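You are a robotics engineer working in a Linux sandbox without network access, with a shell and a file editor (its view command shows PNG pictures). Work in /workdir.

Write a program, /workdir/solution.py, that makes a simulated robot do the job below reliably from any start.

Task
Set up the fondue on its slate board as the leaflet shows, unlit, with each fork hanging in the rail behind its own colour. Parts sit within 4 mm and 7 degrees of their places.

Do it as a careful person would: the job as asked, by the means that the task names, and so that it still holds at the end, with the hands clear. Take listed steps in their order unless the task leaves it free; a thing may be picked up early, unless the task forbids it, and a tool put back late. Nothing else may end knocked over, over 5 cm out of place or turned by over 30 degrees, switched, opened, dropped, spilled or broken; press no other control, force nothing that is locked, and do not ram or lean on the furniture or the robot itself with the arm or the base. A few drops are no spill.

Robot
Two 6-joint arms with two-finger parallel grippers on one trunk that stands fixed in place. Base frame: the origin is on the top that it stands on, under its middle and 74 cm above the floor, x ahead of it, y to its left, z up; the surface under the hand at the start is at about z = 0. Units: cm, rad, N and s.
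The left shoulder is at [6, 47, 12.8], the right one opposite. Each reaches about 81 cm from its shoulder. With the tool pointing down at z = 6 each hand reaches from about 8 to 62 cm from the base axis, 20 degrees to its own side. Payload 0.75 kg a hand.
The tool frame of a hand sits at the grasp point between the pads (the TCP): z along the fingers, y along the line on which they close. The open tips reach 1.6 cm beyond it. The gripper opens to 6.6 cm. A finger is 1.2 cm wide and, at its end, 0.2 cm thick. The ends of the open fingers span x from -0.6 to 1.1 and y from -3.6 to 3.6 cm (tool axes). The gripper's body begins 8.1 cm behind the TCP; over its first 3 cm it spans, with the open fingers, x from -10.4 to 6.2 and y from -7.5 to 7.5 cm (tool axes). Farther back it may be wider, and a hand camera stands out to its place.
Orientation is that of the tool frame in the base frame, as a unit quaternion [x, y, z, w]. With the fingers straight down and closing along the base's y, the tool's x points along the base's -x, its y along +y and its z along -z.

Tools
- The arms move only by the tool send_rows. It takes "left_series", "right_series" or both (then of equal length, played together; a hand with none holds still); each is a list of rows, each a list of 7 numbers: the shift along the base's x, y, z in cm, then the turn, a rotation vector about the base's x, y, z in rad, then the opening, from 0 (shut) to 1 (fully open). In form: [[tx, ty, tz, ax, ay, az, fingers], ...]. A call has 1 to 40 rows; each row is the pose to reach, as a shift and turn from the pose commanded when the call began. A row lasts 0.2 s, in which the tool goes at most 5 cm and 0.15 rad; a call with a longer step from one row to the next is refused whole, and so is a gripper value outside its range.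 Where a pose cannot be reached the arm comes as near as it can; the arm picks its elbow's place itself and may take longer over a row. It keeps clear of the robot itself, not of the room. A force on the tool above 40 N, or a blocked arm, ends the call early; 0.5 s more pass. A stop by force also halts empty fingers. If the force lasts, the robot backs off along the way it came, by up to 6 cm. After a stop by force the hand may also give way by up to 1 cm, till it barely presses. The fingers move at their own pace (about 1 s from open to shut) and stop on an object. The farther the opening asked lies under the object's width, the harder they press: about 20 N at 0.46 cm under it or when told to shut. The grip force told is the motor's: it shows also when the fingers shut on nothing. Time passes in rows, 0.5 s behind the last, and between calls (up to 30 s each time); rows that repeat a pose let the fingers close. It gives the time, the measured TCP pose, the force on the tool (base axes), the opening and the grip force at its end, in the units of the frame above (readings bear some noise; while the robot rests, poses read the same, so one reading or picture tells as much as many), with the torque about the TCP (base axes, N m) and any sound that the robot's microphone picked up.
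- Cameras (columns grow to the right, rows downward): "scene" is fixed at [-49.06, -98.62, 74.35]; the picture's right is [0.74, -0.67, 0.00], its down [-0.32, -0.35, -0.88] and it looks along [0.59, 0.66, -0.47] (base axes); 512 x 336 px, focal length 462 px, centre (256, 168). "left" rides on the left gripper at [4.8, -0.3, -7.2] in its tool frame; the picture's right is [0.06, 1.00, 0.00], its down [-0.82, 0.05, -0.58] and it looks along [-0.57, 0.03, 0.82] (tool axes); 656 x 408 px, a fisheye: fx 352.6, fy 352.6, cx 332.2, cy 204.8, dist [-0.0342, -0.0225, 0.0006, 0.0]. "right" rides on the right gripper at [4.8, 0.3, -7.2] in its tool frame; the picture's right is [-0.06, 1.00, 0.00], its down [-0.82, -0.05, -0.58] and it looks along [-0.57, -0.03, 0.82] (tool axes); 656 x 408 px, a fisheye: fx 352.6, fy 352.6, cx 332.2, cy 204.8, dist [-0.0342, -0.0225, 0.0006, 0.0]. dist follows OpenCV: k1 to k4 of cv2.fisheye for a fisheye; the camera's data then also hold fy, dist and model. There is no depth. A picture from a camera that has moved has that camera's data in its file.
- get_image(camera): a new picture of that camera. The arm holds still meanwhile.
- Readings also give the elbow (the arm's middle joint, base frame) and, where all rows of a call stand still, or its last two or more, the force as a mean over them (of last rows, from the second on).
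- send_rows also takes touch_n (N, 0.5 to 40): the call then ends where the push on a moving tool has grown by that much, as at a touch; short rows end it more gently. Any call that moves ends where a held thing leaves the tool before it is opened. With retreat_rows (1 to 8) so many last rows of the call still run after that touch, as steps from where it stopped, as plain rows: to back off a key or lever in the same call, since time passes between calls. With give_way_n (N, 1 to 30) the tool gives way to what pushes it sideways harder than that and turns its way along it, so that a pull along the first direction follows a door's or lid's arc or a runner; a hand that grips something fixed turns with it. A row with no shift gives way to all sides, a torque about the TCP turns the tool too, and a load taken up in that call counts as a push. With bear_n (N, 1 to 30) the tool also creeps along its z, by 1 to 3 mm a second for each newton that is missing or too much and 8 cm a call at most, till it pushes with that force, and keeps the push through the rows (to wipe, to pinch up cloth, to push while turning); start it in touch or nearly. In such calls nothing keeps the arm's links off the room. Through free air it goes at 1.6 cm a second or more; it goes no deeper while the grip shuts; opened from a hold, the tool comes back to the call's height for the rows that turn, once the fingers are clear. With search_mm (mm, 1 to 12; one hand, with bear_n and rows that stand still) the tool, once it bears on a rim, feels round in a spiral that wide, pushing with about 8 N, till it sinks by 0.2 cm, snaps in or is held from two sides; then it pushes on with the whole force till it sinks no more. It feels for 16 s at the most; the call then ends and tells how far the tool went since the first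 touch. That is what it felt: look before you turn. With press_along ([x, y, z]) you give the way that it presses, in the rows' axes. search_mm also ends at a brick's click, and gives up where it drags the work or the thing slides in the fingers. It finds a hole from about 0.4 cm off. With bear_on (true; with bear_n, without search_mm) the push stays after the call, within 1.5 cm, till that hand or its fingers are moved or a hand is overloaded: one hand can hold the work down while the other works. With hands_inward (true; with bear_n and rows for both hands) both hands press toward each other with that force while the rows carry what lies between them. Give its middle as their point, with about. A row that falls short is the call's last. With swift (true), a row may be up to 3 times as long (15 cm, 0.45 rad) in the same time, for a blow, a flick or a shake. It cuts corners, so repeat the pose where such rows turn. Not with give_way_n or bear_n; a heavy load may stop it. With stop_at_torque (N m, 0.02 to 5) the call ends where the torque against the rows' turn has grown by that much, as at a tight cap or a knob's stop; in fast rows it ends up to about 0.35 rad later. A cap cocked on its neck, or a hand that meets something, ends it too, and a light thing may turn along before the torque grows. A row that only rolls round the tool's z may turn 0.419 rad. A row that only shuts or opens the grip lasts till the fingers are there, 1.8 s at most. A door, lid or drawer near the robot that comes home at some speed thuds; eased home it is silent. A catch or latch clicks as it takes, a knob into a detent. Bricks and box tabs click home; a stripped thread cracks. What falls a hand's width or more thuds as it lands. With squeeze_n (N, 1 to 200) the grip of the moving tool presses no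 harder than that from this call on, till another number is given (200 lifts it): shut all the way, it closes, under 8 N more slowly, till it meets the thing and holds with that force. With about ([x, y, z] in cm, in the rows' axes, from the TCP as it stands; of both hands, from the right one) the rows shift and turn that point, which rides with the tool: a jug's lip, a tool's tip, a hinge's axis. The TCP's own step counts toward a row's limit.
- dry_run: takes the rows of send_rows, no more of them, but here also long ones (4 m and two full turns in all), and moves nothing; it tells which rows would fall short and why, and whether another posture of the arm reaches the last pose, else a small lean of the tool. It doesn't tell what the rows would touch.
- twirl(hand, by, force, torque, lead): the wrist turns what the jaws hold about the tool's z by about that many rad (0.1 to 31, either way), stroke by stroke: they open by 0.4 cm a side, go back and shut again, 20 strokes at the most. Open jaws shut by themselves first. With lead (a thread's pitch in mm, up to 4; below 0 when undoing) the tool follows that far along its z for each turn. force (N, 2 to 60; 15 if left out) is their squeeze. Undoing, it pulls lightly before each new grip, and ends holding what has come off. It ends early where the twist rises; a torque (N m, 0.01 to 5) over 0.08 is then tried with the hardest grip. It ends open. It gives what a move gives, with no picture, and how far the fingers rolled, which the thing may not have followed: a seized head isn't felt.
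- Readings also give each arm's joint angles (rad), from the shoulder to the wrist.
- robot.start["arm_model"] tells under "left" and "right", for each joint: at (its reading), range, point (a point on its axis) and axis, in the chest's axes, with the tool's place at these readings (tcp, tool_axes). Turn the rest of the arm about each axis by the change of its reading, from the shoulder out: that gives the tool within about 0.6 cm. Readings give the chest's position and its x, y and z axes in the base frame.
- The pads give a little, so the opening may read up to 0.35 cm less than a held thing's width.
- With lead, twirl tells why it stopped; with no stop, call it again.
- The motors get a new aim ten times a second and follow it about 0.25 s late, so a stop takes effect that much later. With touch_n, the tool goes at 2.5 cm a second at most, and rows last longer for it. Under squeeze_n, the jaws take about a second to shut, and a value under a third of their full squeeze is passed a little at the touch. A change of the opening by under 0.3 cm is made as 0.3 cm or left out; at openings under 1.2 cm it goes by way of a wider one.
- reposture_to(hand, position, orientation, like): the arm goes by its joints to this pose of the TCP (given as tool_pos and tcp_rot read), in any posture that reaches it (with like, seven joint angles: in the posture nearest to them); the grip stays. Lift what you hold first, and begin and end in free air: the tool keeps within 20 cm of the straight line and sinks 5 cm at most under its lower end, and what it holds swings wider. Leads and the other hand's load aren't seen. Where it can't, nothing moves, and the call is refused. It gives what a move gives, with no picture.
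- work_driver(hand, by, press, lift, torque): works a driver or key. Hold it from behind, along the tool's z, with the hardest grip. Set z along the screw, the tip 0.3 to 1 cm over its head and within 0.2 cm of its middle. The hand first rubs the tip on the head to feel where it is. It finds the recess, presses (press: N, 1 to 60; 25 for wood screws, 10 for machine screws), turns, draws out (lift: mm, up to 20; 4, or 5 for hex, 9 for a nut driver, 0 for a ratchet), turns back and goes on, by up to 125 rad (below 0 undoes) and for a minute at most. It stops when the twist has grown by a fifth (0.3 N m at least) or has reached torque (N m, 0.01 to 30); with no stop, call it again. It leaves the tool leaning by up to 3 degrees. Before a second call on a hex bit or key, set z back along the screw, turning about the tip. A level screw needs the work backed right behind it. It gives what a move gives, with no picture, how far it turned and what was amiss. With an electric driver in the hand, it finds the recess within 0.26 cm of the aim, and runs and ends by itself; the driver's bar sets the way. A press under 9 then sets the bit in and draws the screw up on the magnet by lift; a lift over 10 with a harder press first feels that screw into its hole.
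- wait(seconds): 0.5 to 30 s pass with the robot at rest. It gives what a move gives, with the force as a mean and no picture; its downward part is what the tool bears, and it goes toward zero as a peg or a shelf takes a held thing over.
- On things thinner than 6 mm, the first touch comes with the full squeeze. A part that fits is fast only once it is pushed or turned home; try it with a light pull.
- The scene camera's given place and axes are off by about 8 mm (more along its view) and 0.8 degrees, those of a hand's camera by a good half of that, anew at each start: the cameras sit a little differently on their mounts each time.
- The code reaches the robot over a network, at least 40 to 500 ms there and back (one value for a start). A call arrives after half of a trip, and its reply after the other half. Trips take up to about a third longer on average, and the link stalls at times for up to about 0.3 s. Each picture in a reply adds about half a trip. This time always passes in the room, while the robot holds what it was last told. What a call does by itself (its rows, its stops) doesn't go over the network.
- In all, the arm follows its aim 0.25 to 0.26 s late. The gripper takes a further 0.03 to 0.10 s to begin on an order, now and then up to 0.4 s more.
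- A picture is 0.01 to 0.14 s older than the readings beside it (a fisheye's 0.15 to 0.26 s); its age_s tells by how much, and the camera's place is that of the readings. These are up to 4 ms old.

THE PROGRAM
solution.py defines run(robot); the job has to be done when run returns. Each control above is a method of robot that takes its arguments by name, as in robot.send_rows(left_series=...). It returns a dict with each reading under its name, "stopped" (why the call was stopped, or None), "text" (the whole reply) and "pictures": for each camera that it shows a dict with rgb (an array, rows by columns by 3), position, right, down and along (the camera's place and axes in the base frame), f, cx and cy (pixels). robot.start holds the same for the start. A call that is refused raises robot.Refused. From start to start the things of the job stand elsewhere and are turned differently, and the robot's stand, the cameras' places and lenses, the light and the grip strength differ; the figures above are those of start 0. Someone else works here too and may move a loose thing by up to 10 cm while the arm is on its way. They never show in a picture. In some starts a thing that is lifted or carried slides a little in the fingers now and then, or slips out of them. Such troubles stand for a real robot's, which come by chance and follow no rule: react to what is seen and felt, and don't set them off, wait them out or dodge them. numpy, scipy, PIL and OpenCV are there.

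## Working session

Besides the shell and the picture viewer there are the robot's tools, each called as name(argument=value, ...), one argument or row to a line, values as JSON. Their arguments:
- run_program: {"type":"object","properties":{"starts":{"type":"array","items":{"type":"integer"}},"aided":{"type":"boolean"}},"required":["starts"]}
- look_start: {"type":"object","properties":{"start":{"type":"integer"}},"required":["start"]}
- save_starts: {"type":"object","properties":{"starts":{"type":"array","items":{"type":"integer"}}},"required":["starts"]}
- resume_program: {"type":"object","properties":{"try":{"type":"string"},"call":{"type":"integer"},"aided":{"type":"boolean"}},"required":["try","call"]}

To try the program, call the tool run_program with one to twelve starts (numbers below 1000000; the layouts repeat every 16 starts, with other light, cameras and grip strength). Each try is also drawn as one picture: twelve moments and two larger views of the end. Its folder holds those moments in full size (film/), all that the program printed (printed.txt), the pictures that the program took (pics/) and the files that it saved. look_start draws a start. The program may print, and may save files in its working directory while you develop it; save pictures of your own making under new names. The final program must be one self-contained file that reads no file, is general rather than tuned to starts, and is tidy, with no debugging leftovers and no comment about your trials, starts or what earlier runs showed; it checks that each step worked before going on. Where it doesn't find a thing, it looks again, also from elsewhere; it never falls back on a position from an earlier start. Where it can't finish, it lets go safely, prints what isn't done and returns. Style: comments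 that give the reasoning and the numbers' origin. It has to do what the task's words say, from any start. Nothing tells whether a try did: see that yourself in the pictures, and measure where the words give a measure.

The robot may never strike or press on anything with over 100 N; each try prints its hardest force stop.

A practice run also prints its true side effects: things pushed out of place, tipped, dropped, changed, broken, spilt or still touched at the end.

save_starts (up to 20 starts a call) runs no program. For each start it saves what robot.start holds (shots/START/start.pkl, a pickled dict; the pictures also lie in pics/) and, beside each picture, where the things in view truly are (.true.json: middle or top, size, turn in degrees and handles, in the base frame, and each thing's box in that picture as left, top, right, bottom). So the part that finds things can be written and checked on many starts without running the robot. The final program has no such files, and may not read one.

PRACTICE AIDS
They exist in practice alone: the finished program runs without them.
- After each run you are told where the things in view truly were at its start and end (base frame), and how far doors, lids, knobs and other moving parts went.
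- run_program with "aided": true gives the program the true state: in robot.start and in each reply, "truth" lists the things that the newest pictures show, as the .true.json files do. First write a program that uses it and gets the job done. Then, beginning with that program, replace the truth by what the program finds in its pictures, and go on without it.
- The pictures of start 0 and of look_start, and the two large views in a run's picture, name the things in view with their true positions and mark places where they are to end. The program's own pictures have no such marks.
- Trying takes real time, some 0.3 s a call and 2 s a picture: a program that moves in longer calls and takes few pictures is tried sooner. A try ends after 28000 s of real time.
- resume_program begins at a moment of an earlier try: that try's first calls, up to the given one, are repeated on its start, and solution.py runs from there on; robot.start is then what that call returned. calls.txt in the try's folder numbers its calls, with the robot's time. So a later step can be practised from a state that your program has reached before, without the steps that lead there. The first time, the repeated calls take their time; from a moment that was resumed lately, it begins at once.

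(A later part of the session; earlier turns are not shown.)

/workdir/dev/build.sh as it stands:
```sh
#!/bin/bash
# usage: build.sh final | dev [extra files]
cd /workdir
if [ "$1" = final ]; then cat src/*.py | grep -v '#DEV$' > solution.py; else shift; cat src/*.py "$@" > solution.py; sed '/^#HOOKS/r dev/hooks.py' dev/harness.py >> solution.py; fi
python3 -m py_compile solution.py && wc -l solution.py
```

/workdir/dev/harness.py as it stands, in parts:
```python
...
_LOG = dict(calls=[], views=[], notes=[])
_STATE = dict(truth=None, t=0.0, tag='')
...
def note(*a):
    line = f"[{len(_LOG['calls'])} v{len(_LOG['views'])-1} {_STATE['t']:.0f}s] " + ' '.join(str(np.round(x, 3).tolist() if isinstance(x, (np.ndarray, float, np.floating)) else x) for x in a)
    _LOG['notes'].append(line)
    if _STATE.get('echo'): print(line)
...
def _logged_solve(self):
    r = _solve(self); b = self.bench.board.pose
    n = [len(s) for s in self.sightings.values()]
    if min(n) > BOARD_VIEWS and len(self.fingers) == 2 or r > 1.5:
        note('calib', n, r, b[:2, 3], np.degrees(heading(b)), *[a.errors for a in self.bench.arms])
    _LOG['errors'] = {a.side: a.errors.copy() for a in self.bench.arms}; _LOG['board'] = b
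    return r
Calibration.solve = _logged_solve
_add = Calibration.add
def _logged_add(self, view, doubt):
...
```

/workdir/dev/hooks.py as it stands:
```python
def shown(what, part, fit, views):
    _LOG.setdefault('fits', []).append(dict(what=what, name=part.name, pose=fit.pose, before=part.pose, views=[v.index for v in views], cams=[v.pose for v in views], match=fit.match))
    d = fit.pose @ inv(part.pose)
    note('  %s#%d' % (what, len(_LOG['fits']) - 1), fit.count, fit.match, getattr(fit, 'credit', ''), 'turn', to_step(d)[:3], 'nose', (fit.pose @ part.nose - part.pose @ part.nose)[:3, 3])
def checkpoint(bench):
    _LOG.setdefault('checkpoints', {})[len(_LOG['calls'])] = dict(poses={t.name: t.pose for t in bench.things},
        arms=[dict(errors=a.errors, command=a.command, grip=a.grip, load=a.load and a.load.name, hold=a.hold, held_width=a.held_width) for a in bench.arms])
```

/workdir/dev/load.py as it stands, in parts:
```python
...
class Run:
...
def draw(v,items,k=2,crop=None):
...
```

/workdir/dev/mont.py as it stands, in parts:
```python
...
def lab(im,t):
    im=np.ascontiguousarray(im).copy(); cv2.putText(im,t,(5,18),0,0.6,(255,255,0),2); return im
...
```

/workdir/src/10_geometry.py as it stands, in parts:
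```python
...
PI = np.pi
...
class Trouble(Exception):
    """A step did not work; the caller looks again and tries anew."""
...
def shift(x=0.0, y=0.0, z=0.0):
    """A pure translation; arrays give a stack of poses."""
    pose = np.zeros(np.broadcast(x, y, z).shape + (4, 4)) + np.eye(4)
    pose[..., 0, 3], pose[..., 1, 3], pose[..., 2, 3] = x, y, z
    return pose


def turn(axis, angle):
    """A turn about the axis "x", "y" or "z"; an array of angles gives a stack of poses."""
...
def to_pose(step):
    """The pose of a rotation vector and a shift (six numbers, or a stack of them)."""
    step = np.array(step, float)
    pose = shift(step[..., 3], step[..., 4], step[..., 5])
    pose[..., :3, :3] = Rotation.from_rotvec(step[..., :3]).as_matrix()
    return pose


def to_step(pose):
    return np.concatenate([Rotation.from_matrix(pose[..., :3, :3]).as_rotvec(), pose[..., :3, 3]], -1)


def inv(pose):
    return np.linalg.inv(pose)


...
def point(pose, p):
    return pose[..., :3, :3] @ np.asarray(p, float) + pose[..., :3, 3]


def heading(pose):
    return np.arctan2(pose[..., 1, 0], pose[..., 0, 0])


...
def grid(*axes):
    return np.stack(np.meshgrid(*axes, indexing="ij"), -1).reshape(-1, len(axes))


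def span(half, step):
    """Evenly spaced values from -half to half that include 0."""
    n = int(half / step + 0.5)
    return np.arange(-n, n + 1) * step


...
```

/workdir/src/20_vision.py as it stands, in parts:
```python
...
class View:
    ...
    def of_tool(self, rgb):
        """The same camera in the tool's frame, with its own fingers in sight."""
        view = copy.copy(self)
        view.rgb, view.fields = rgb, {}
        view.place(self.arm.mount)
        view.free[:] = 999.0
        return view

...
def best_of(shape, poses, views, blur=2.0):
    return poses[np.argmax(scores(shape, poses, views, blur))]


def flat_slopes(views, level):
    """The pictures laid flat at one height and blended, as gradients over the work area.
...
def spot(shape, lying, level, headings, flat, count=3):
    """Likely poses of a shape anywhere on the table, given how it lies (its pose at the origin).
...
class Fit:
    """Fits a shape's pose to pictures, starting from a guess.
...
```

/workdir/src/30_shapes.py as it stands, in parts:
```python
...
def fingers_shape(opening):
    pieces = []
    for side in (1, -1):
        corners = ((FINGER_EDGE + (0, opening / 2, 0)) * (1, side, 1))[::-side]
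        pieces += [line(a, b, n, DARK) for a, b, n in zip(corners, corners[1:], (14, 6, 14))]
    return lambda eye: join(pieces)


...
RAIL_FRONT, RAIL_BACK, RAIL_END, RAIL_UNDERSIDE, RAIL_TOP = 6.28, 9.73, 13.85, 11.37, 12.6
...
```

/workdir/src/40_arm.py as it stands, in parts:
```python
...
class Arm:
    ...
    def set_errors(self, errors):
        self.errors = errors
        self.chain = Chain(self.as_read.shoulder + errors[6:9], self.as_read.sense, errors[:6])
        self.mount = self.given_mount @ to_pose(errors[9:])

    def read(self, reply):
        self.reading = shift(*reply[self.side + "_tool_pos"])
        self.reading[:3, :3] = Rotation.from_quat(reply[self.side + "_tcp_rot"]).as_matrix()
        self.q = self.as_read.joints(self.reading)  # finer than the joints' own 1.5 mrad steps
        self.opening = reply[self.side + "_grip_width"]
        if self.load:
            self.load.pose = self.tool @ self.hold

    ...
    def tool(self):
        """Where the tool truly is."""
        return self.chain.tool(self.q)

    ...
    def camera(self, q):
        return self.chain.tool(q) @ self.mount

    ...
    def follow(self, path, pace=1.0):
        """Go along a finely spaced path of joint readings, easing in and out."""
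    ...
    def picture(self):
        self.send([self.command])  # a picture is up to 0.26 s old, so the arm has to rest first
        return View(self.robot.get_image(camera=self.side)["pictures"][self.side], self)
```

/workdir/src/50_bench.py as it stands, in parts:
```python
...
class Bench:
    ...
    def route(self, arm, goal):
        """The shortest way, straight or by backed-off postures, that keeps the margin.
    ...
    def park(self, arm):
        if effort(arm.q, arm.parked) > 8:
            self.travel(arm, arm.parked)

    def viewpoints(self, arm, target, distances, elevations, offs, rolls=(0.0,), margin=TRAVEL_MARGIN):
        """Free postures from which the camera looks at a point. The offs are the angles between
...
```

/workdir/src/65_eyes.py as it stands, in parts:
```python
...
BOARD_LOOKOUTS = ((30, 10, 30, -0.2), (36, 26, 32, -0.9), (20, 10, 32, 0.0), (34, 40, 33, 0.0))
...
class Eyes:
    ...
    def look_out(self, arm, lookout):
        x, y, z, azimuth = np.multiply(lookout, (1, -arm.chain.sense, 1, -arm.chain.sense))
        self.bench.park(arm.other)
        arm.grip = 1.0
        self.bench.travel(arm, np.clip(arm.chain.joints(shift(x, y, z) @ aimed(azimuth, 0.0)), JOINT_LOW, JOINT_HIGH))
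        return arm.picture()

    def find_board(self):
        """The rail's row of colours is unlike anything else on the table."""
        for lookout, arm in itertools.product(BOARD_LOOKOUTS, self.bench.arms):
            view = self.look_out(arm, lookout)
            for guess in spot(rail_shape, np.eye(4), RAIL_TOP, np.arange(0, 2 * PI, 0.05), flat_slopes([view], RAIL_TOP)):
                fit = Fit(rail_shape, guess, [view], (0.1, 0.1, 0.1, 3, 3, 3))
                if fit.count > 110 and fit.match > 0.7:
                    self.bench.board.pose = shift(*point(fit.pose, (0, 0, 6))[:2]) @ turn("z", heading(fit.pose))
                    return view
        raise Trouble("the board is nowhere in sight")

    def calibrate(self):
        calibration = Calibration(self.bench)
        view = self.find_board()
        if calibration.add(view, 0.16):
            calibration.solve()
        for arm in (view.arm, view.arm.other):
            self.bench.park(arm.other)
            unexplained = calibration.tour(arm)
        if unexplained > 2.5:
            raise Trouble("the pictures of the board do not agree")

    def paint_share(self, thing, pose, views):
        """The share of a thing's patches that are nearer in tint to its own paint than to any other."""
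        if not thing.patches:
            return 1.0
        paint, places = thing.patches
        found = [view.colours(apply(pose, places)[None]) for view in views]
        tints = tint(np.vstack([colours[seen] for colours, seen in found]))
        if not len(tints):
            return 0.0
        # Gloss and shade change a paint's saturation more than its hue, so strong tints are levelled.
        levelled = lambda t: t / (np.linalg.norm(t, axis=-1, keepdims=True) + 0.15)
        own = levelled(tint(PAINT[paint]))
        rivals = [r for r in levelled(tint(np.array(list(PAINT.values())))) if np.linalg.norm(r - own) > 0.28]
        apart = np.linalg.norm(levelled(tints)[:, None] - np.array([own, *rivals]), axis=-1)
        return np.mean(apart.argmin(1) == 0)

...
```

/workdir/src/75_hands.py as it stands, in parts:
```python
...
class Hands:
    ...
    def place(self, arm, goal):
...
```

```bash
cd /workdir && export OMP_NUM_THREADS=1 && cat runs/009_start0/notes.txt | cut -c1-200 | head -20; python3 - <<'EOF'
import pickle,numpy as np
L=pickle.load(open('runs/009_start0/log.pkl','rb'))
for i,(n,kw,r) in enumerate(L['calls']):
    if n=='send_rows':
        k=list(kw)[0]
        if len(kw[k])>1: print(i,k[0],len(kw[k]),r['t'],r['left_tool_pos'],r['right_tool_pos'],[t['centre'] for t in r.get('truth') or [] if 'board' in t['name']])
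    else: print(i,n,[t['centre'] for t in r.get('truth') or [] if 'board' in t['name']])
EOF
```

```text
[40 v11 73s] calib view rejected
[43 v12 76s] calib view rejected
[46 v13 80s] calib view rejected
[49 v14 83s] calib view rejected
[52 v15 87s] calib view rejected
[56 v16 93s] calib view rejected
[59 v17 98s] calib view rejected
[62 v18 101s] calib view rejected
[65 v19 104s] calib view rejected
[68 v20 107s] calib view rejected
[71 v21 111s] calib view rejected
[71 v21 111s] Traceback (most recent call last):
  File "solution.py", line 1655, in run
    _run(_Recorder(robot))
    ~~~~^^^^^^^^^^^^^^^^^^
  File "solution.py", line 1563, in run
    eyes.calibrate()
    ~~~~~~~~~~~~~~^^
  File "solution.py", line 1225, in calibrate
    unexplained = calibration.tour(arm)
0 r 10 2.6 [28.11, 6.11, 27.55] [26.27, -46.99, 30.19] [[41.3, 3.6, 6.3]]
1 l 4 3.9 [30.26, 9.66, 29.45] [26.24, -46.99, 30.2] [[41.3, 3.6, 6.3]]
3 get_image [[41.3, 3.6, 6.3]]
4 l 17 10.5 [38.12, 16.0, 24.5] [26.24, -46.99, 30.2] [[41.3, 3.6, 6.3]]
6 get_image [[41.3, 3.6, 6.3]]
7 l 15 15.6 [47.35, 4.25, 28.6] [26.24, -46.99, 30.2] [[41.3, 3.6, 6.3]]
9 get_image [[41.3, 3.6, 6.3]]
10 l 20 21.7 [36.95, 2.12, 25.95] [26.24, -46.99, 30.2] [[41.3, 3.6, 6.3]]
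11 l 15 25.2 [28.75, 3.56, 24.14] [26.24, -46.99, 30.2] [[41.3, 3.6, 6.3]]
13 get_image [[41.3, 3.6, 6.3]]
14 l 13 29.4 [43.9, 0.04, 21.53] [26.24, -46.99, 30.2] [[41.3, 3.6, 6.3]]
16 get_image [[41.3, 3.6, 6.3]]
17 l 20 34.9 [35.14, 16.01, 22.28] [26.24, -46.99, 30.2] [[41.3, 3.6, 6.3]]
19 get_image [[41.3, 3.6, 6.3]]
20 l 17 40.1 [30.18, -3.21, 24.85] [26.24, -46.99, 30.2] [[41.3, 3.6, 6.3]]
22 get_image [[41.3, 3.6, 6.3]]
23 l 15 44.7 [26.52, 11.53, 20.77] [26.24, -46.99, 30.2] [[41.3, 3.6, 6.3]]
25 get_image [[41.3, 3.6, 6.3]]
26 l 13 49.1 [26.05, 47.14, 29.97] [26.24, -46.99, 30.2] [[41.3, 3.6, 6.3]]
27 r 18 53.3 [26.02, 47.13, 30.01] [27.81, 5.23, 23.87] [[41.3, 3.6, 6.3]]
29 get_image [[41.3, 3.6, 6.3]]
30 r 20 59.4 [26.02, 47.12, 30.01] [40.71, -4.71, 22.79] [[41.3, 3.6, 6.3]]
31 r 8 61.5 [26.02, 47.12, 30.01] [44.83, -9.42, 24.81] [[41.3, 3.6, 6.3]]
33 get_image [[41.3, 3.6, 6.3]]
34 r 18 67.2 [26.02, 47.12, 30.01] [26.71, -7.13, 19.48] [[41.3, 3.6, 6.3]]
36 get_image [[41.3, 3.6, 6.3]]
37 r 13 71.9 [26.02, 47.12, 30.02] [37.83, -15.37, 20.62] [[41.0, -1.8, 6.3]]
39 get_image [[41.0, -1.8, 6.3]]
40 r 8 75.0 [26.02, 47.13, 30.02] [38.89, -1.63, 21.61] [[41.0, -1.8, 6.3]]
42 get_image [[41.0, -1.8, 6.3]]
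43 r 12 78.9 [26.02, 47.13, 30.02] [34.51, -1.9, 18.63] [[41.0, -1.8, 6.3]]
45 get_image [[41.0, -1.8, 6.3]]
46 r 9 82.2 [26.02, 47.13, 30.02] [40.54, -15.79, 21.66] [[41.0, -1.8, 6.3]]
48 get_image [[41.0, -1.8, 6.3]]
49 r 12 86.2 [26.02, 47.13, 30.02] [35.83, 1.13, 22.13] [[41.0, -1.8, 6.3]]
51 get_image [[41.0, -1.8, 6.3]]
52 r 20 91.7 [26.02, 47.13, 30.02] [38.34, -10.08, 24.46] [[41.0, -1.8, 6.3]]
55 get_image [[41.0, -1.8, 6.3]]
56 r 17 97.4 [26.02, 47.13, 30.02] [31.11, -11.57, 20.64] [[41.0, -1.8, 6.3]]
58 get_image [[41.0, -1.8, 6.3]]
59 r 8 100.5 [26.02, 47.13, 30.02] [35.08, -10.41, 25.2] [[41.0, -1.8, 6.3]]
61 get_image [[41.0, -1.8, 6.3]]
62 r 7 103.3 [26.02, 47.13, 30.02] [44.63, -11.66, 26.43] [[41.0, -1.8, 6.3]]
64 get_image [[41.0, -1.8, 6.3]]
65 r 9 106.6 [26.03, 47.14, 30.04] [33.81, -7.92, 25.07] [[41.0, -1.8, 6.3]]
67 get_image [[41.0, -1.8, 6.3]]
68 r 13 110.6 [26.03, 47.14, 30.04] [29.25, -5.34, 23.04] [[41.0, -1.8, 6.3]]
70 get_image [[41.0, -1.8, 6.3]]
```

```bash
cd /workdir && cat > src/60_calibration.py <<'EOF'
# ---------------------------------------------------------------------------------------------
# Calibration on the board
# ---------------------------------------------------------------------------------------------

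BOARD_VIEWS = 8  # for each arm; with them its 15 errors are known well enough for about 2 mm
Sighting = collections.namedtuple("Sighting", "view camera_on_board weights")


def weighted(fit):
    """A matrix that turns a fitted pose's error into standard deviations. No fit counts as better
    than 0.1 degrees and 0.3 mm, which is as well as the arm's model holds."""
    covariance = inv(fit.information + 1e-3 * np.eye(6)) + np.diag([0.0017] * 3 + [0.03] * 3) ** 2
    return np.linalg.cholesky(inv(covariance)).T


def find_rail(view):
    """The board's pose as it appears in a picture. The rail's row of colours is unlike anything else."""
    for guess in spot(rail_shape, np.eye(4), RAIL_TOP, np.arange(0, 2 * PI, 0.05), flat_slopes([view], RAIL_TOP)):
        fit = Fit(rail_shape, guess, [view], (0.1, 0.1, 0.1, 3, 3, 3))
        if fit.count > 110 and fit.match > 0.7:
            return fit.pose
    return None


class Calibration:
    """Finds the arms' errors and the board's place that best explain all sightings of the board.
    The fingers' place in the pictures ties each camera to its tool."""

    def __init__(self, bench):
        self.bench, self.sightings, self.fingers, self.cost = bench, [], {}, 0.0
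        self.jumps = []  # the sightings just before which someone has moved the board
        # The unknowns: both arms' errors, the board's x, y and heading, and their change at each jump.
        self.values = np.r_[np.zeros(30), bench.board.pose[:2, 3], heading(bench.board.pose)]

    def views(self, arm):
        return [s.view for s in self.sightings if s.view.arm is arm]

    def add(self, view):
        """Look for the board near where it should appear, then in the whole picture."""
        doubt = 0.16 if len(self.views(view.arm)) < 3 else 0.05
        turns = grid(span(doubt, 0.011), span(doubt, 0.011), span(doubt, 0.04))
        poses = view.pose @ to_pose(np.c_[turns, 0 * turns]) @ inv(view.pose) @ self.bench.board.pose
        for near in (True, False):
            guess = best_of(board_shape, poses, [view]) if near else find_rail(view)
            fit = guess is not None and Fit(board_shape, guess, [view], (0.1, 0.1, 0.1, 3, 3, 3))
            if fit and fit.count > 100 and fit.match > 0.6:
                self.sightings.append(Sighting(view, inv(fit.pose) @ view.pose, weighted(fit)))
                self.solve()
                return
        note('calib view rejected')  #DEV

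    def add_fingers(self, arm):
        views = self.views(arm)
        view = views[-1].of_tool(np.mean([view.rgb for view in views], 0))
        shape = fingers_shape(view.opening)
        guess = best_of(shape, shift(*grid(span(1.2, 0.1), span(1.2, 0.1), span(1.2, 0.3)).T), [view])
        self.fingers[arm] = inv(view.pose) @ Fit(shape, guess, [view], (1e-4,) * 3 + (0.5,) * 3).pose
        self.solve()

    def misfit(self, values, jumps):
        """Puts these values to use, and returns what they leave unexplained, in standard deviations."""
        moved = np.arange(len(self.sightings))[:, None] >= [0, *jumps]
        x, y, angle = (moved @ values[30:].reshape(-1, 3)).T
        boards, rows = shift(x, y) @ turn("z", angle), []
        self.bench.board.pose = boards[-1]
        for arm, errors in zip(self.bench.arms, values[:30].reshape(2, -1)):
            arm.set_errors(errors)
            rows.append(errors / Arm.ERROR_SIZES)
            own = [(s.view.q, *s[1:], board) for s, board in zip(self.sightings, boards) if s.view.arm is arm]
            if own:
                q, camera_on_board, weights, board = map(np.array, zip(*own))
                rows.append(np.einsum("nij,nj->ni", weights, to_step(camera_on_board @ inv(arm.camera(q)) @ board)).ravel())
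            if arm in self.fingers:
                rows.append((arm.mount @ self.fingers[arm])[:3, 3] / 0.02)
        return np.concatenate(rows)

    def adjusted(self, jumps):
        values = np.pad(self.values, (0, 3 * (len(jumps) - len(self.jumps))))
        sizes = np.r_[Arm.ERROR_SIZES, Arm.ERROR_SIZES, np.tile((1, 1, 0.05), 1 + len(jumps))]
        for loss in ("linear", "soft_l1"):
            result = least_squares(self.misfit, values, x_scale=sizes, loss=loss, f_scale=2.0, ftol=1e-3, args=(jumps,))
            values = result.x
        return result.cost + 15 * len(jumps), jumps, values  # a jump has to explain far more than chance would

    def solve(self):
        """A sighting's six figures add about 3 to the cost. If one adds much more, the board may have been moved."""
        trials = [self.adjusted(self.jumps)]
        if trials[0][0] > self.cost + 15:
            trials += [self.adjusted([*self.jumps, i]) for i in range(1, len(self.sightings)) if i not in self.jumps]
        self.cost, self.jumps, self.values = min(trials, key=lambda trial: trial[0])
        return np.sqrt(np.mean(self.misfit(self.values, self.jumps) ** 2))

    def tour(self, arm, count):
        """Look at the board from postures that differ from each other as much as possible."""
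        bench, visited = self.bench, [arm.q] + [view.q for view in self.views(arm)]
        bench.park(arm.other)
        for _ in range(2 * count):
            known = len(self.views(arm))
            if known >= count:
                return
            q = bench.viewpoints(arm, point(bench.board.pose, (0, 2, 5)), (25, 32), np.radians([35, 50, 65, 80]),
                                 (0.35, 0.65), (-0.7, 0.0, 0.7), margin=6.0 if known < 3 else 4.0)
            q = q[point(inv(bench.board.pose) @ arm.camera(q), (0, 0, 0))[:, 1] < 16]  # not from far behind the rail
            if not len(q):
                break
            apart = np.linalg.norm((q[:, None] - np.array(visited)) * (1.5, 2, 1.5, 1, 1.5, 0.5), axis=-1).min(1)
            visited.append(q[np.argmax(apart)])
            path = bench.route(arm, visited[-1])
            if path is not None:
                arm.follow(path)
                self.add(arm.picture())
        raise Trouble(f"the {arm.side} camera did not see the board often enough")


EOF
python3 - <<'EOF'
f='/workdir/src/65_eyes.py'
s=open(f).read()
a=s.index("    def find_board(self):"); b=s.index("    def paint_share(")
s=s[:a]+'''    def find_board(self):
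        for lookout, arm in itertools.product(BOARD_LOOKOUTS, self.bench.arms):
            view = self.look_out(arm, lookout)
            pose = find_rail(view)
            if pose is not None:
                self.bench.board.pose = shift(*point(pose, (0, 0, 6))[:2]) @ turn("z", heading(pose))
                return view
        raise Trouble("the board is nowhere in sight")

    def calibrate(self):
        """One arm looks before and after the other, so that a move of the board between them shows."""
        view = self.find_board()
        calibration = Calibration(self.bench)
        calibration.add(view)
        for arm, count in ((view.arm, BOARD_VIEWS - 2), (view.arm.other, BOARD_VIEWS), (view.arm, BOARD_VIEWS)):
            calibration.tour(arm, count)
        for arm in self.bench.arms:
            calibration.add_fingers(arm)
        if calibration.solve() > 2.5:
            raise Trouble("the pictures of the board do not agree")

'''+s[b:]
open(f,'w').write(s)
f='/workdir/dev/harness.py'
s=open(f).read()
a=s.index("    n = [len(s) for s in self.sightings.values()]"); b=s.index("    _LOG['errors'] =")
s=s[:a]+'''    _STATE.setdefault('costs', []).append(int(self.cost))
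    if len(self.fingers) == 2 and not _STATE.get('said'):
        _STATE['said'] = 1
        note('calib', _STATE['costs'], self.jumps, r, self.values[30:], *[a.errors for a in self.bench.arms])
'''+s[b:]
a=s.index("_add = Calibration.add"); b=s.index("#HOOKS")
s=s[:a]+s[b:]
open(f,'w').write(s)
EOF
dev/build.sh dev
```

```text
1685 solution.py
```

run_program(
  starts=[0],
  aided=true,
)

```text
start 0: the program ran to its end; ended at 1531 s after 1430 calls; force stops 0; side effects: fd bowl is still touched; picture: runs/010_start0/film.png
truly, at the start (base frame, cm): fondue board middle [41.3, 3.6, 6.3], turned -89.0 degrees; burner holder middle [13.3, 4.3, 1.1], turned -38.0 degrees; fuel tin middle [25.7, 3.4, 1.6], turned 113.0 degrees; flame regulator middle [22.5, -9.7, 0.9], turned -116.0 degrees; pot stand middle [36.6, 27.4, 3.5], turned -95.0 degrees; fondue pot middle [54.8, 33.8, 3.6], turned -109.0 degrees; splash guard middle [27.8, 49.7, 1.1], turned 148.0 degrees; fondue fork middle [34.3, -33.7, 1.8], turned -89.0 degrees; fondue fork middle [34.0, -21.1, 1.8], turned -89.0 degrees; fondue fork middle [34.5, -42.1, 1.8], turned -89.0 degrees; fondue fork middle [34.1, -25.3, 1.8], turned -89.0 degrees; fondue fork middle [34.4, -37.9, 1.8], turned -89.0 degrees; fondue fork middle [34.2, -29.5, 1.8], turned -89.0 degrees; fork rest middle [35.6, -31.5, 0.8], turned -89.0 degrees
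truly, at the end (base frame, cm): fondue board middle [41.2, 3.7, 6.3], turned -88.0 degrees; burner holder middle [38.8, 3.7, 3.1], turned 140.0 degrees; fuel tin middle [25.7, 3.4, 1.6], turned 113.0 degrees; flame regulator middle [22.5, -9.7, 0.9], turned -116.0 degrees; pot stand middle [36.6, 27.4, 3.5], turned -95.0 degrees; fondue pot middle [54.8, 33.8, 3.6], turned -109.0 degrees; splash guard middle [27.8, 49.7, 1.1], turned 148.0 degrees; fondue fork middle [49.6, 1.9, 11.3], turned -89.0 degrees; fondue fork middle [42.0, -1.9, 2.6], turned -141.0 degrees; fondue fork middle [49.5, 5.9, 11.3], turned -93.0 degrees; fondue fork middle [71.7, -1.6, 0.6], turned 68.0 degrees; fondue fork middle [49.7, -2.1, 11.3], turned -87.0 degrees; fondue fork middle [49.8, -6.1, 11.3], turned -87.0 degrees; fork rest middle [35.6, -31.5, 0.8], turned -89.0 degrees
```

```bash
cd /workdir && grep -v "lower\|register" runs/010_start0/notes.txt | cut -c1-170 | head -70
```

```text
[55 v15 94s] calib [0, 0, 1, 2, 6, 9, 13, 16, 19, 21, 28, 30, 33, 36, 39, 42, 43, 43] [] 0.869 [41.209, 3.36, -1.543] [-0.016, 0.001, 0.001, 0.026, 0.042, -0.016, 0.396, 
[118 v35 180s] MOVE red fork right 5.798 tilt 90.0 0.0 [2.0, 8.4, 12.6]
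[122 v36 188s]   confirm#0 55 0.891 0.891 turn [0.0, 0.0, -0.007] nose [-0.142, 0.041, 0.017]
[126 v37 192s]   confirm#1 55 0.873 0.873 turn [-0.0, -0.0, 0.014] nose [-0.081, -0.141, 0.022]
[130 v37 195s]   at grip [-0.001, -0.001, -0.003] [0.073, -0.054, 0.074] 0.491
[131 v37 197s]   closed 1.09 [-0.001, 0.001, -0.001] [0.076, -0.022, 0.172]
[134 v37 200s]   lifted 1.09 [0.003, -0.007, -0.001] [-0.06, -0.032, 0.018] -0.659
[145 v40 217s]   hold#2 190 0.768  turn [0.004, 0.005, 0.052] nose [0.146, 0.119, 0.197]
[155 v43 228s]   hold#3 213 0.817  turn [0.002, -0.004, -0.08] nose [0.051, -0.028, 0.089]
[164 v43 236s]   settled True [-0.003, -0.004, -0.001] [0.036, -0.005, 0.015]
[184 v47 255s]   hold#4 191 0.681  turn [0.001, 0.007, 0.045] nose [-0.122, 0.054, -0.068]
[187 v47 258s]   settled True [0.003, 0.005, 0.002] [0.001, -0.023, 0.015]
[205 v51 275s]   hold#5 192 0.688  turn [-0.006, 0.007, 0.02] nose [-0.102, -0.072, 0.026]
[217 v51 285s]   settled False [-0.006, 0.0, 0.002] [-0.054, 0.043, 0.108]
[237 v55 303s]   hold#6 189 0.735  turn [0.016, -0.001, -0.059] nose [0.006, 0.152, 0.049]
[249 v55 313s]   settled False [-0.004, 0.0, 0.006] [0.072, 0.0, 0.13]
[268 v58 327s]   inspect#7 158 0.266  turn [-0.003, -0.022, 0.05] nose [-0.09, -0.516, -0.893]
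[268 v58 327s]   placed None
[332 v78 403s] MOVE yellow fork right 5.68 tilt 90.0 0.0 [2.0, 8.4, 12.6]
[338 v79 415s]   confirm#8 56 0.875 0.875 turn [0.0, -0.0, 0.036] nose [-0.167, -0.598, 0.031]
[342 v80 418s]   confirm#9 55 0.909 0.909 turn [0.0, -0.0, -0.008] nose [-0.059, 0.19, 0.005]
[346 v80 422s]   at grip [-0.002, 0.004, 0.001] [-0.023, -0.043, 0.001] 0.457
[347 v80 423s]   closed 1.09 [-0.002, 0.001, -0.001] [-0.008, -0.042, 0.144]
[350 v80 426s]   lifted 1.09 [0.008, -0.008, 0.001] [-0.099, -0.021, -0.016] -1.024
[361 v83 444s]   hold#10 200 0.75  turn [-0.021, 0.237, -0.024] nose [-3.159, -0.203, 0.76]
[374 v86 463s]   hold#11 201 0.672  turn [0.012, 0.033, 0.004] nose [-0.448, 0.161, 0.11]
[376 v86 464s]   settled True [-0.003, -0.001, -0.004] [-0.015, 0.016, -0.185]
[398 v90 484s]   hold#12 196 0.73  turn [0.025, 0.069, -0.014] nose [-0.936, 0.409, 0.035]
[410 v90 494s]   settled False [0.005, 0.002, 0.002] [0.028, 0.098, 0.467]
[427 v94 509s]   hold#13 195 0.749  turn [-0.006, 0.056, 0.002] nose [-0.76, -0.075, 0.055]
[436 v94 516s]   settled True [0.002, 0.001, 0.009] [-0.039, -0.003, 0.026]
[455 v98 537s]   hold#14 191 0.644  turn [-0.001, 0.059, -0.007] nose [-0.783, -0.01, 0.072]
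[459 v98 545s]   settled True [-0.008, 0.005, -0.001] [-0.027, 0.018, 0.019]
[478 v101 560s]   inspect#15 168 0.179  turn [0.021, -0.017, -0.064] nose [0.703, 0.748, -0.385]
[478 v101 560s]   placed None
[517 v113 604s] TROUBLE neither hand can take the yellow fork to its place
[517 v113 604s] TROUBLE neither hand can take the yellow fork to its place
[517 v113 604s] MOVE green fork right 3.344 tilt 90.0 0.0 [-2.0, 8.4, 12.6]
[523 v114 615s]   confirm#16 60 0.867 0.867 turn [0.0, -0.0, -0.014] nose [-0.012, -0.095, 0.009]
[527 v115 619s]   confirm#17 56 0.714 0.714 turn [-0.0, 0.0, -0.001] nose [-0.012, 0.03, -0.029]
[531 v115 622s]   at grip [-0.002, 0.001, -0.002] [-0.029, -0.069, 0.02] 0.548
[532 v115 624s]   closed 1.12 [0.004, 0.002, 0.0] [-0.023, -0.015, 0.118]
[535 v115 626s]   lifted 1.12 [-0.003, -0.004, 0.0] [-0.068, 0.055, 0.093] -0.533
[547 v118 644s]   hold#18 196 0.74  turn [0.03, 0.008, 0.022] nose [0.093, 0.419, 0.235]
[558 v121 656s]   hold#19 187 0.759  turn [-0.006, -0.008, -0.01] nose [0.03, -0.045, 0.004]
[570 v121 666s]   settled False [0.005, 0.006, 0.002] [0.011, -0.013, -0.311]
[594 v125 688s]   hold#20 187 0.69  turn [0.005, 0.002, 0.01] nose [-0.017, 0.078, 0.04]
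[606 v125 698s]   settled False [-0.006, 0.001, -0.009] [0.059, -0.069, 0.251]
[623 v129 714s]   hold#21 181 0.729  turn [-0.007, 0.001, 0.009] nose [-0.025, -0.088, -0.027]
[635 v129 724s]   settled False [-0.0, 0.001, -0.0] [0.035, -0.004, 0.121]
[658 v133 746s]   hold#22 204 0.76  turn [0.001, 0.004, 0.008] nose [0.05, -0.026, -0.006]
[670 v133 755s]   settled False [0.003, -0.001, -0.002] [-0.058, 0.102, 1.097]
[690 v136 771s]   inspect#23 159 0.258  turn [0.02, -0.019, -0.013] nose [-0.504, -0.036, -1.567]
[690 v136 771s]   placed None
[754 v156 847s] MOVE blue fork right 2.76 tilt 90.0 0.0 [2.0, 8.4, 12.6]
[759 v157 857s]   confirm#24 54 0.889 0.889 turn [-0.0, 0.0, 0.011] nose [-0.018, -0.161, -0.048]
[763 v158 860s]   confirm#25 56 0.857 0.857 turn [0.0, 0.001, 0.004] nose [0.081, 0.033, -0.227]
[767 v158 864s]   at grip [0.002, -0.002, -0.001] [0.062, 0.026, -0.04] 0.5
[768 v158 865s]   closed 1.09 [-0.003, -0.001, -0.002] [0.098, -0.055, 0.196]
[771 v158 868s]   lifted 1.09 [0.005, -0.004, 0.0] [-0.016, -0.014, -0.058] -0.782
[782 v161 885s]   hold#26 191 0.691  turn [0.006, 0.002, -0.015] nose [-0.236, 0.098, 0.049]
[796 v164 899s]   hold#27 196 0.689  turn [-0.006, 0.028, 0.077] nose [-0.357, -0.068, -0.019]
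[808 v164 909s]   settled False [-0.008, 0.002, -0.009] [-0.043, -0.052, 0.151]
[829 v168 929s]   hold#28 202 0.698  turn [-0.003, 0.067, -0.066] nose [-0.906, -0.032, 0.073]
[832 v168 932s]   settled True [-0.003, -0.01, 0.007] [0.022, -0.033, 0.079]
[854 v172 954s]   hold#29 181 0.713  turn [0.002, 0.026, -0.001] nose [-0.556, 0.067, 0.059]
[859 v172 958s]   settled True [-0.01, 0.002, -0.004] [0.007, -0.013, -0.096]
[880 v176 977s]   hold#30 189 0.704  turn [-0.004, 0.051, 0.006] nose [-0.648, -0.062, 0.036]
[892 v176 986s]   settled False [0.003, -0.001, 0.011] [0.018, -0.036, -0.043]
[911 v179 1001s]   inspect#31 164 0.28  turn [-0.009, -0.032, 0.057] nose [-0.224, -0.584, -0.31]
```

View /workdir/runs/010_start0/film.png

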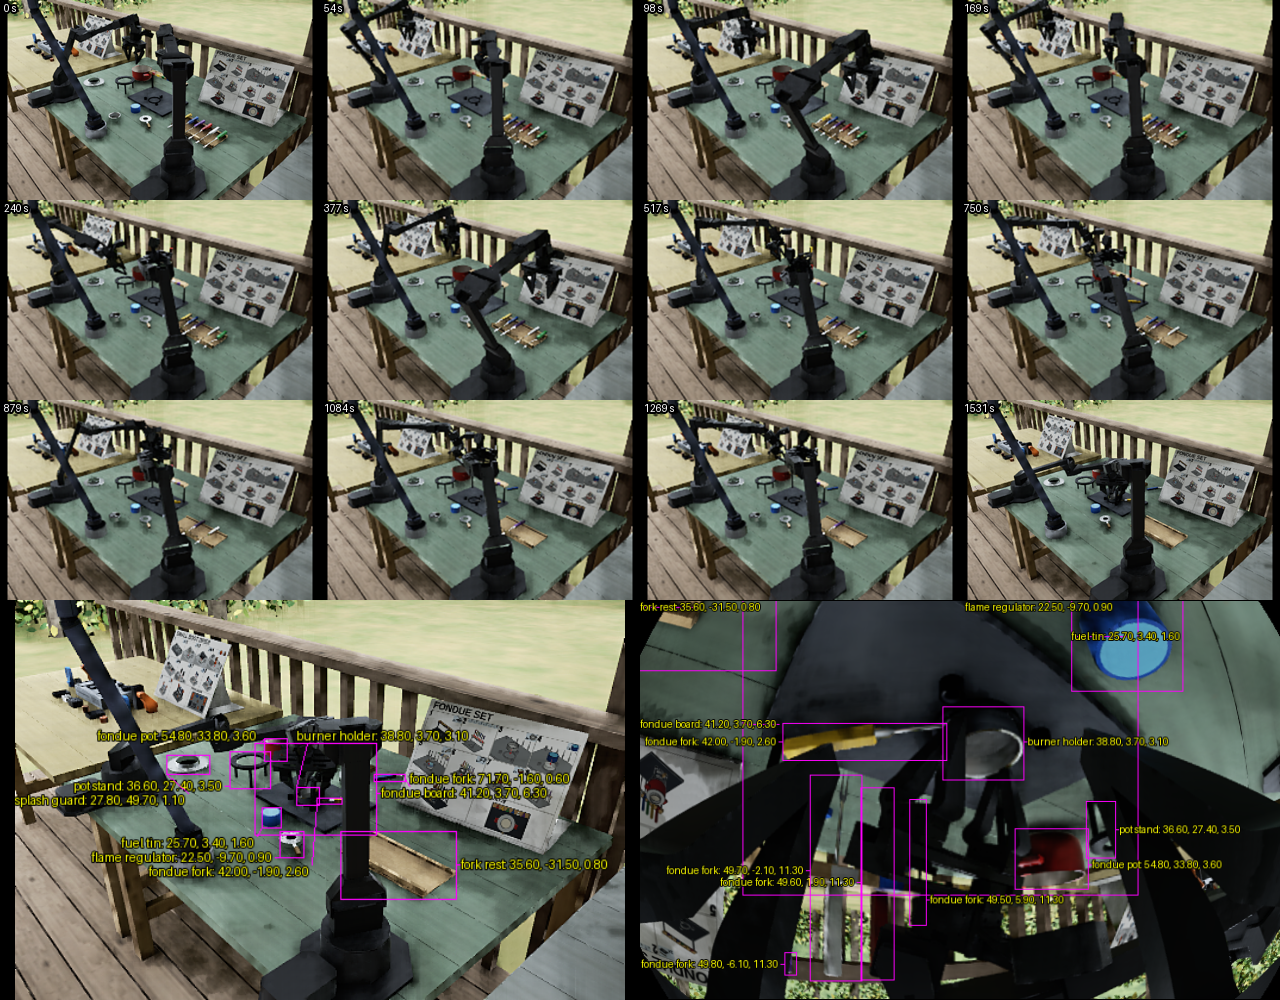

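```bash
cd /workdir && sed -n '1,400p' runs/010_start0/notes.txt | grep "lower\|settled" | cut -c1-150 | head -44; cat > dev/fits.py <<'EOF'
exec(open('/workdir/dev/load.py').read())
R=Run(sys.argv[1]); ims=[]; k=float(os.environ.get('K',1.5)); crop=eval(os.environ.get('C','(420,560)'))
T={t.name:t for t in R.bench.things}
for a in sys.argv[2:]:
    if a[0]=='v':
        v=R.view(int(a[1:])); ims.append(lab(draw(v,[],k),a)); continue
    f=R.L['fits'][int(a)]
    for i,c in zip(f['views'],f['cams']):
        v=R.view(i); v.place(c)
        ims.append(lab(draw(v,[(T[f['name']].shape,f['pose'])]+([(board_shape,f.get('board',R.L['board']))] if os.environ.get('B') else []),k,crop),f"{f['what']}#{a} v{i} {f['match']:.2f}"))
if os.path.exists('/workdir/tmp/a.png'): os.remove('/workdir/tmp/a.png')
n=int(os.environ.get('N',3)); h=max(i.shape[0] for i in ims); w=max(i.shape[1] for i in ims)
out=np.zeros((h*((len(ims)+n-1)//n),w*min(n,len(ims)),3),'u1')
for j,i in enumerate(ims): out[j//n*h:j//n*h+i.shape[0],j%n*w:j%n*w+i.shape[1]]=i
cv2.imwrite('/workdir/tmp/a.png',out[...,::-1])
EOF
cat dev/mont.py; export OMP_NUM_THREADS=1; B=1 python3 dev/fits.py runs/010_start0 3 4
```

```text
[164 v43 236s]   settled True [-0.003, -0.004, -0.001] [0.036, -0.005, 0.015]
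[164 v43 236s]     lower 10.485 [0.036, -0.005] [-0.003, -0.004, -0.001] lag -2.011 -2.011 1.09
[165 v43 236s]     lower 10.208 [0.053, 0.053] [-0.001, -0.003, -0.004] lag -1.933 -2.011 1.09
[166 v43 237s]     lower 10.14 [0.061, -0.007] [-0.006, -0.001, -0.003] lag -1.654 -1.933 1.09
[167 v43 238s]     lower 10.0 [0.077, 0.089] [-0.006, -0.002, -0.001] lag -1.446 -1.833 1.09
[168 v43 239s]     lower 10.003 [0.076, 0.08] [-0.007, -0.002, 0.0] lag -1.1 -1.733 1.09
[187 v47 258s]   settled True [0.003, 0.005, 0.002] [0.001, -0.023, 0.015]
[187 v47 258s]     lower 10.484 [0.001, -0.023] [0.003, 0.005, 0.002] lag -0.467 -0.467 1.09
[188 v47 259s]     lower 10.48 [0.013, -0.236] [-0.011, 0.005, -0.002] lag -0.124 -0.467 1.09
[189 v47 259s]     lower 9.964 [0.069, -0.142] [-0.008, 0.003, -0.001] lag -0.291 -0.367 1.09
[190 v47 260s]     lower 9.822 [0.091, -0.142] [-0.008, 0.003, -0.001] lag -0.088 -0.291 1.09
[191 v47 261s]     lower 9.837 [0.038, -0.136] [-0.002, 0.013, -0.003] lag 0.266 -0.191 1.09
[192 v47 262s]     lower 9.824 [0.01, -0.15] [-0.001, 0.016, -0.007] lag 0.597 -0.091 1.09
[217 v51 285s]   settled False [-0.006, 0.0, 0.002] [-0.054, 0.043, 0.108]
[217 v51 285s]     lower 10.392 [-0.054, 0.043] [-0.006, 0.0, 0.002] lag -0.8 -0.8 1.09
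[218 v51 285s]     lower 10.43 [0.072, 0.007] [-0.006, 0.001, 0.005] lag -0.424 -0.8 1.09
[219 v51 286s]     lower 10.237 [0.035, -0.012] [-0.003, 0.001, 0.005] lag -0.272 -0.7 1.09
[220 v51 287s]     lower 10.047 [-0.003, -0.138] [-0.006, 0.003, 0.004] lag -0.119 -0.6 1.09
[221 v51 288s]     lower 9.844 [-0.043, -0.134] [-0.005, 0.009, 0.001] lag 0.023 -0.5 1.09
[222 v51 288s]     lower 9.832 [-0.108, -0.162] [-0.003, 0.016, -0.005] lag 0.354 -0.4 1.09
[249 v55 313s]   settled False [-0.004, 0.0, 0.006] [0.072, 0.0, 0.13]
[249 v55 313s]     lower 10.37 [0.072, 0.0] [-0.004, 0.0, 0.006] lag -1.75 -1.75 1.09
[250 v55 313s]     lower 10.247 [0.087, -0.062] [-0.008, 0.002, 0.003] lag -1.529 -1.75 1.09
[251 v55 314s]     lower 10.04 [0.101, -0.021] [-0.007, 0.002, 0.001] lag -1.389 -1.65 1.09
[252 v55 315s]     lower 9.962 [0.089, -0.046] [-0.009, 0.005, 0.002] lag -1.127 -1.55 1.09
[253 v55 316s]     lower 9.654 [0.059, 0.107] [-0.003, 0.005, 0.001] lag -1.086 -1.45 1.09
[254 v55 316s]     lower 9.673 [0.031, 0.099] [-0.006, 0.005, 0.001] lag -0.723 -1.35 1.09
[376 v86 464s]   settled True [-0.003, -0.001, -0.004] [-0.015, 0.016, -0.185]
[376 v86 464s]     lower 10.685 [-0.015, 0.016] [-0.003, -0.001, -0.004] lag 0.01 0.01 1.09
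[377 v86 465s]     lower 10.302 [0.045, 0.066] [-0.001, -0.004, -0.002] lag -0.024 0.01 1.09
[378 v86 466s]     lower 9.948 [0.009, 0.101] [0.003, -0.006, -0.005] lag -0.019 -0.024 1.09
[379 v86 467s]     lower 9.827 [-0.17, 0.161] [0.004, 0.009, 0.004] lag 0.2 -0.019 1.09
[380 v86 468s]     lower 9.818 [-0.255, 0.109] [0.002, 0.017, 0.005] lag 0.534 0.081 1.09
[381 v86 468s]     lower 9.822 [-0.29, 0.1] [-0.002, 0.02, 0.007] lag 0.879 0.181 1.09
[410 v90 494s]   settled False [0.005, 0.002, 0.002] [0.028, 0.098, 0.467]
[410 v90 494s]     lower 10.033 [0.028, 0.098] [0.005, 0.002, 0.002] lag -1.222 -1.222 1.09
[411 v90 494s]     lower 10.033 [0.028, 0.098] [0.005, 0.002, 0.002] lag -0.877 -1.222 1.09
[412 v90 495s]     lower 10.036 [0.055, -0.107] [-0.01, 0.0, -0.003] lag -0.533 -1.122 1.09
[413 v90 496s]     lower 10.022 [0.057, -0.058] [-0.012, 0.0, 0.001] lag -0.212 -1.022 1.09
[436 v94 516s]   settled True [0.002, 0.001, 0.009] [-0.039, -0.003, 0.026]
[436 v94 516s]     lower 10.474 [-0.039, -0.003] [0.002, 0.001, 0.009] lag -0.45 -0.45 1.09
[437 v94 517s]     lower 10.417 [-0.063, -0.104] [-0.006, 0.002, 0.009] lag -0.172 -0.45 1.09
[438 v94 518s]     lower 10.23 [0.002, -0.084] [-0.007, 0.002, 0.006] lag -0.018 -0.35 1.09
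[439 v94 518s]     lower 9.803 [0.091, 0.045] [0.002, -0.001, 0.004] lag -0.092 -0.25 1.09
import pickle,numpy as np,cv2,sys
def mont(ims,n=3,out='tmp/a.png',scale=1):
    ims=list(ims)
    H=max(i.shape[0] for i in ims);W=max(i.shape[1] for i in ims)
    ims=[np.pad(i,((0,H-i.shape[0]),(0,W-i.shape[1]),(0,0))) for i in ims]
    while len(ims)%n: ims.append(ims[0]*0)
    g=np.vstack([np.hstack(ims[i:i+n]) for i in range(0,len(ims),n)])
    if scale!=1: g=cv2.resize(g,None,fx=scale,fy=scale,interpolation=cv2.INTER_CUBIC if scale>1 else cv2.INTER_AREA)
    cv2.imwrite(out,g[...,::-1])
def lab(im,t):
    im=np.ascontiguousarray(im).copy(); cv2.putText(im,t,(5,18),0,0.6,(255,255,0),2); return im
if __name__=='__main__':
    L=pickle.load(open(sys.argv[1]+'/log.pkl','rb'))
    idx=eval(sys.argv[2])
    mont([lab(L[i]['pic']['rgb'],f"{i} {L[i]['tag']}") for i in idx if i<len(L)],int(sys.argv[3]) if len(sys.argv)>3 else 3,sys.argv[4] if len(sys.argv)>4 else 'tmp/a.png',float(sys.argv[5]) if len(sys.argv)>5 else 1)
```

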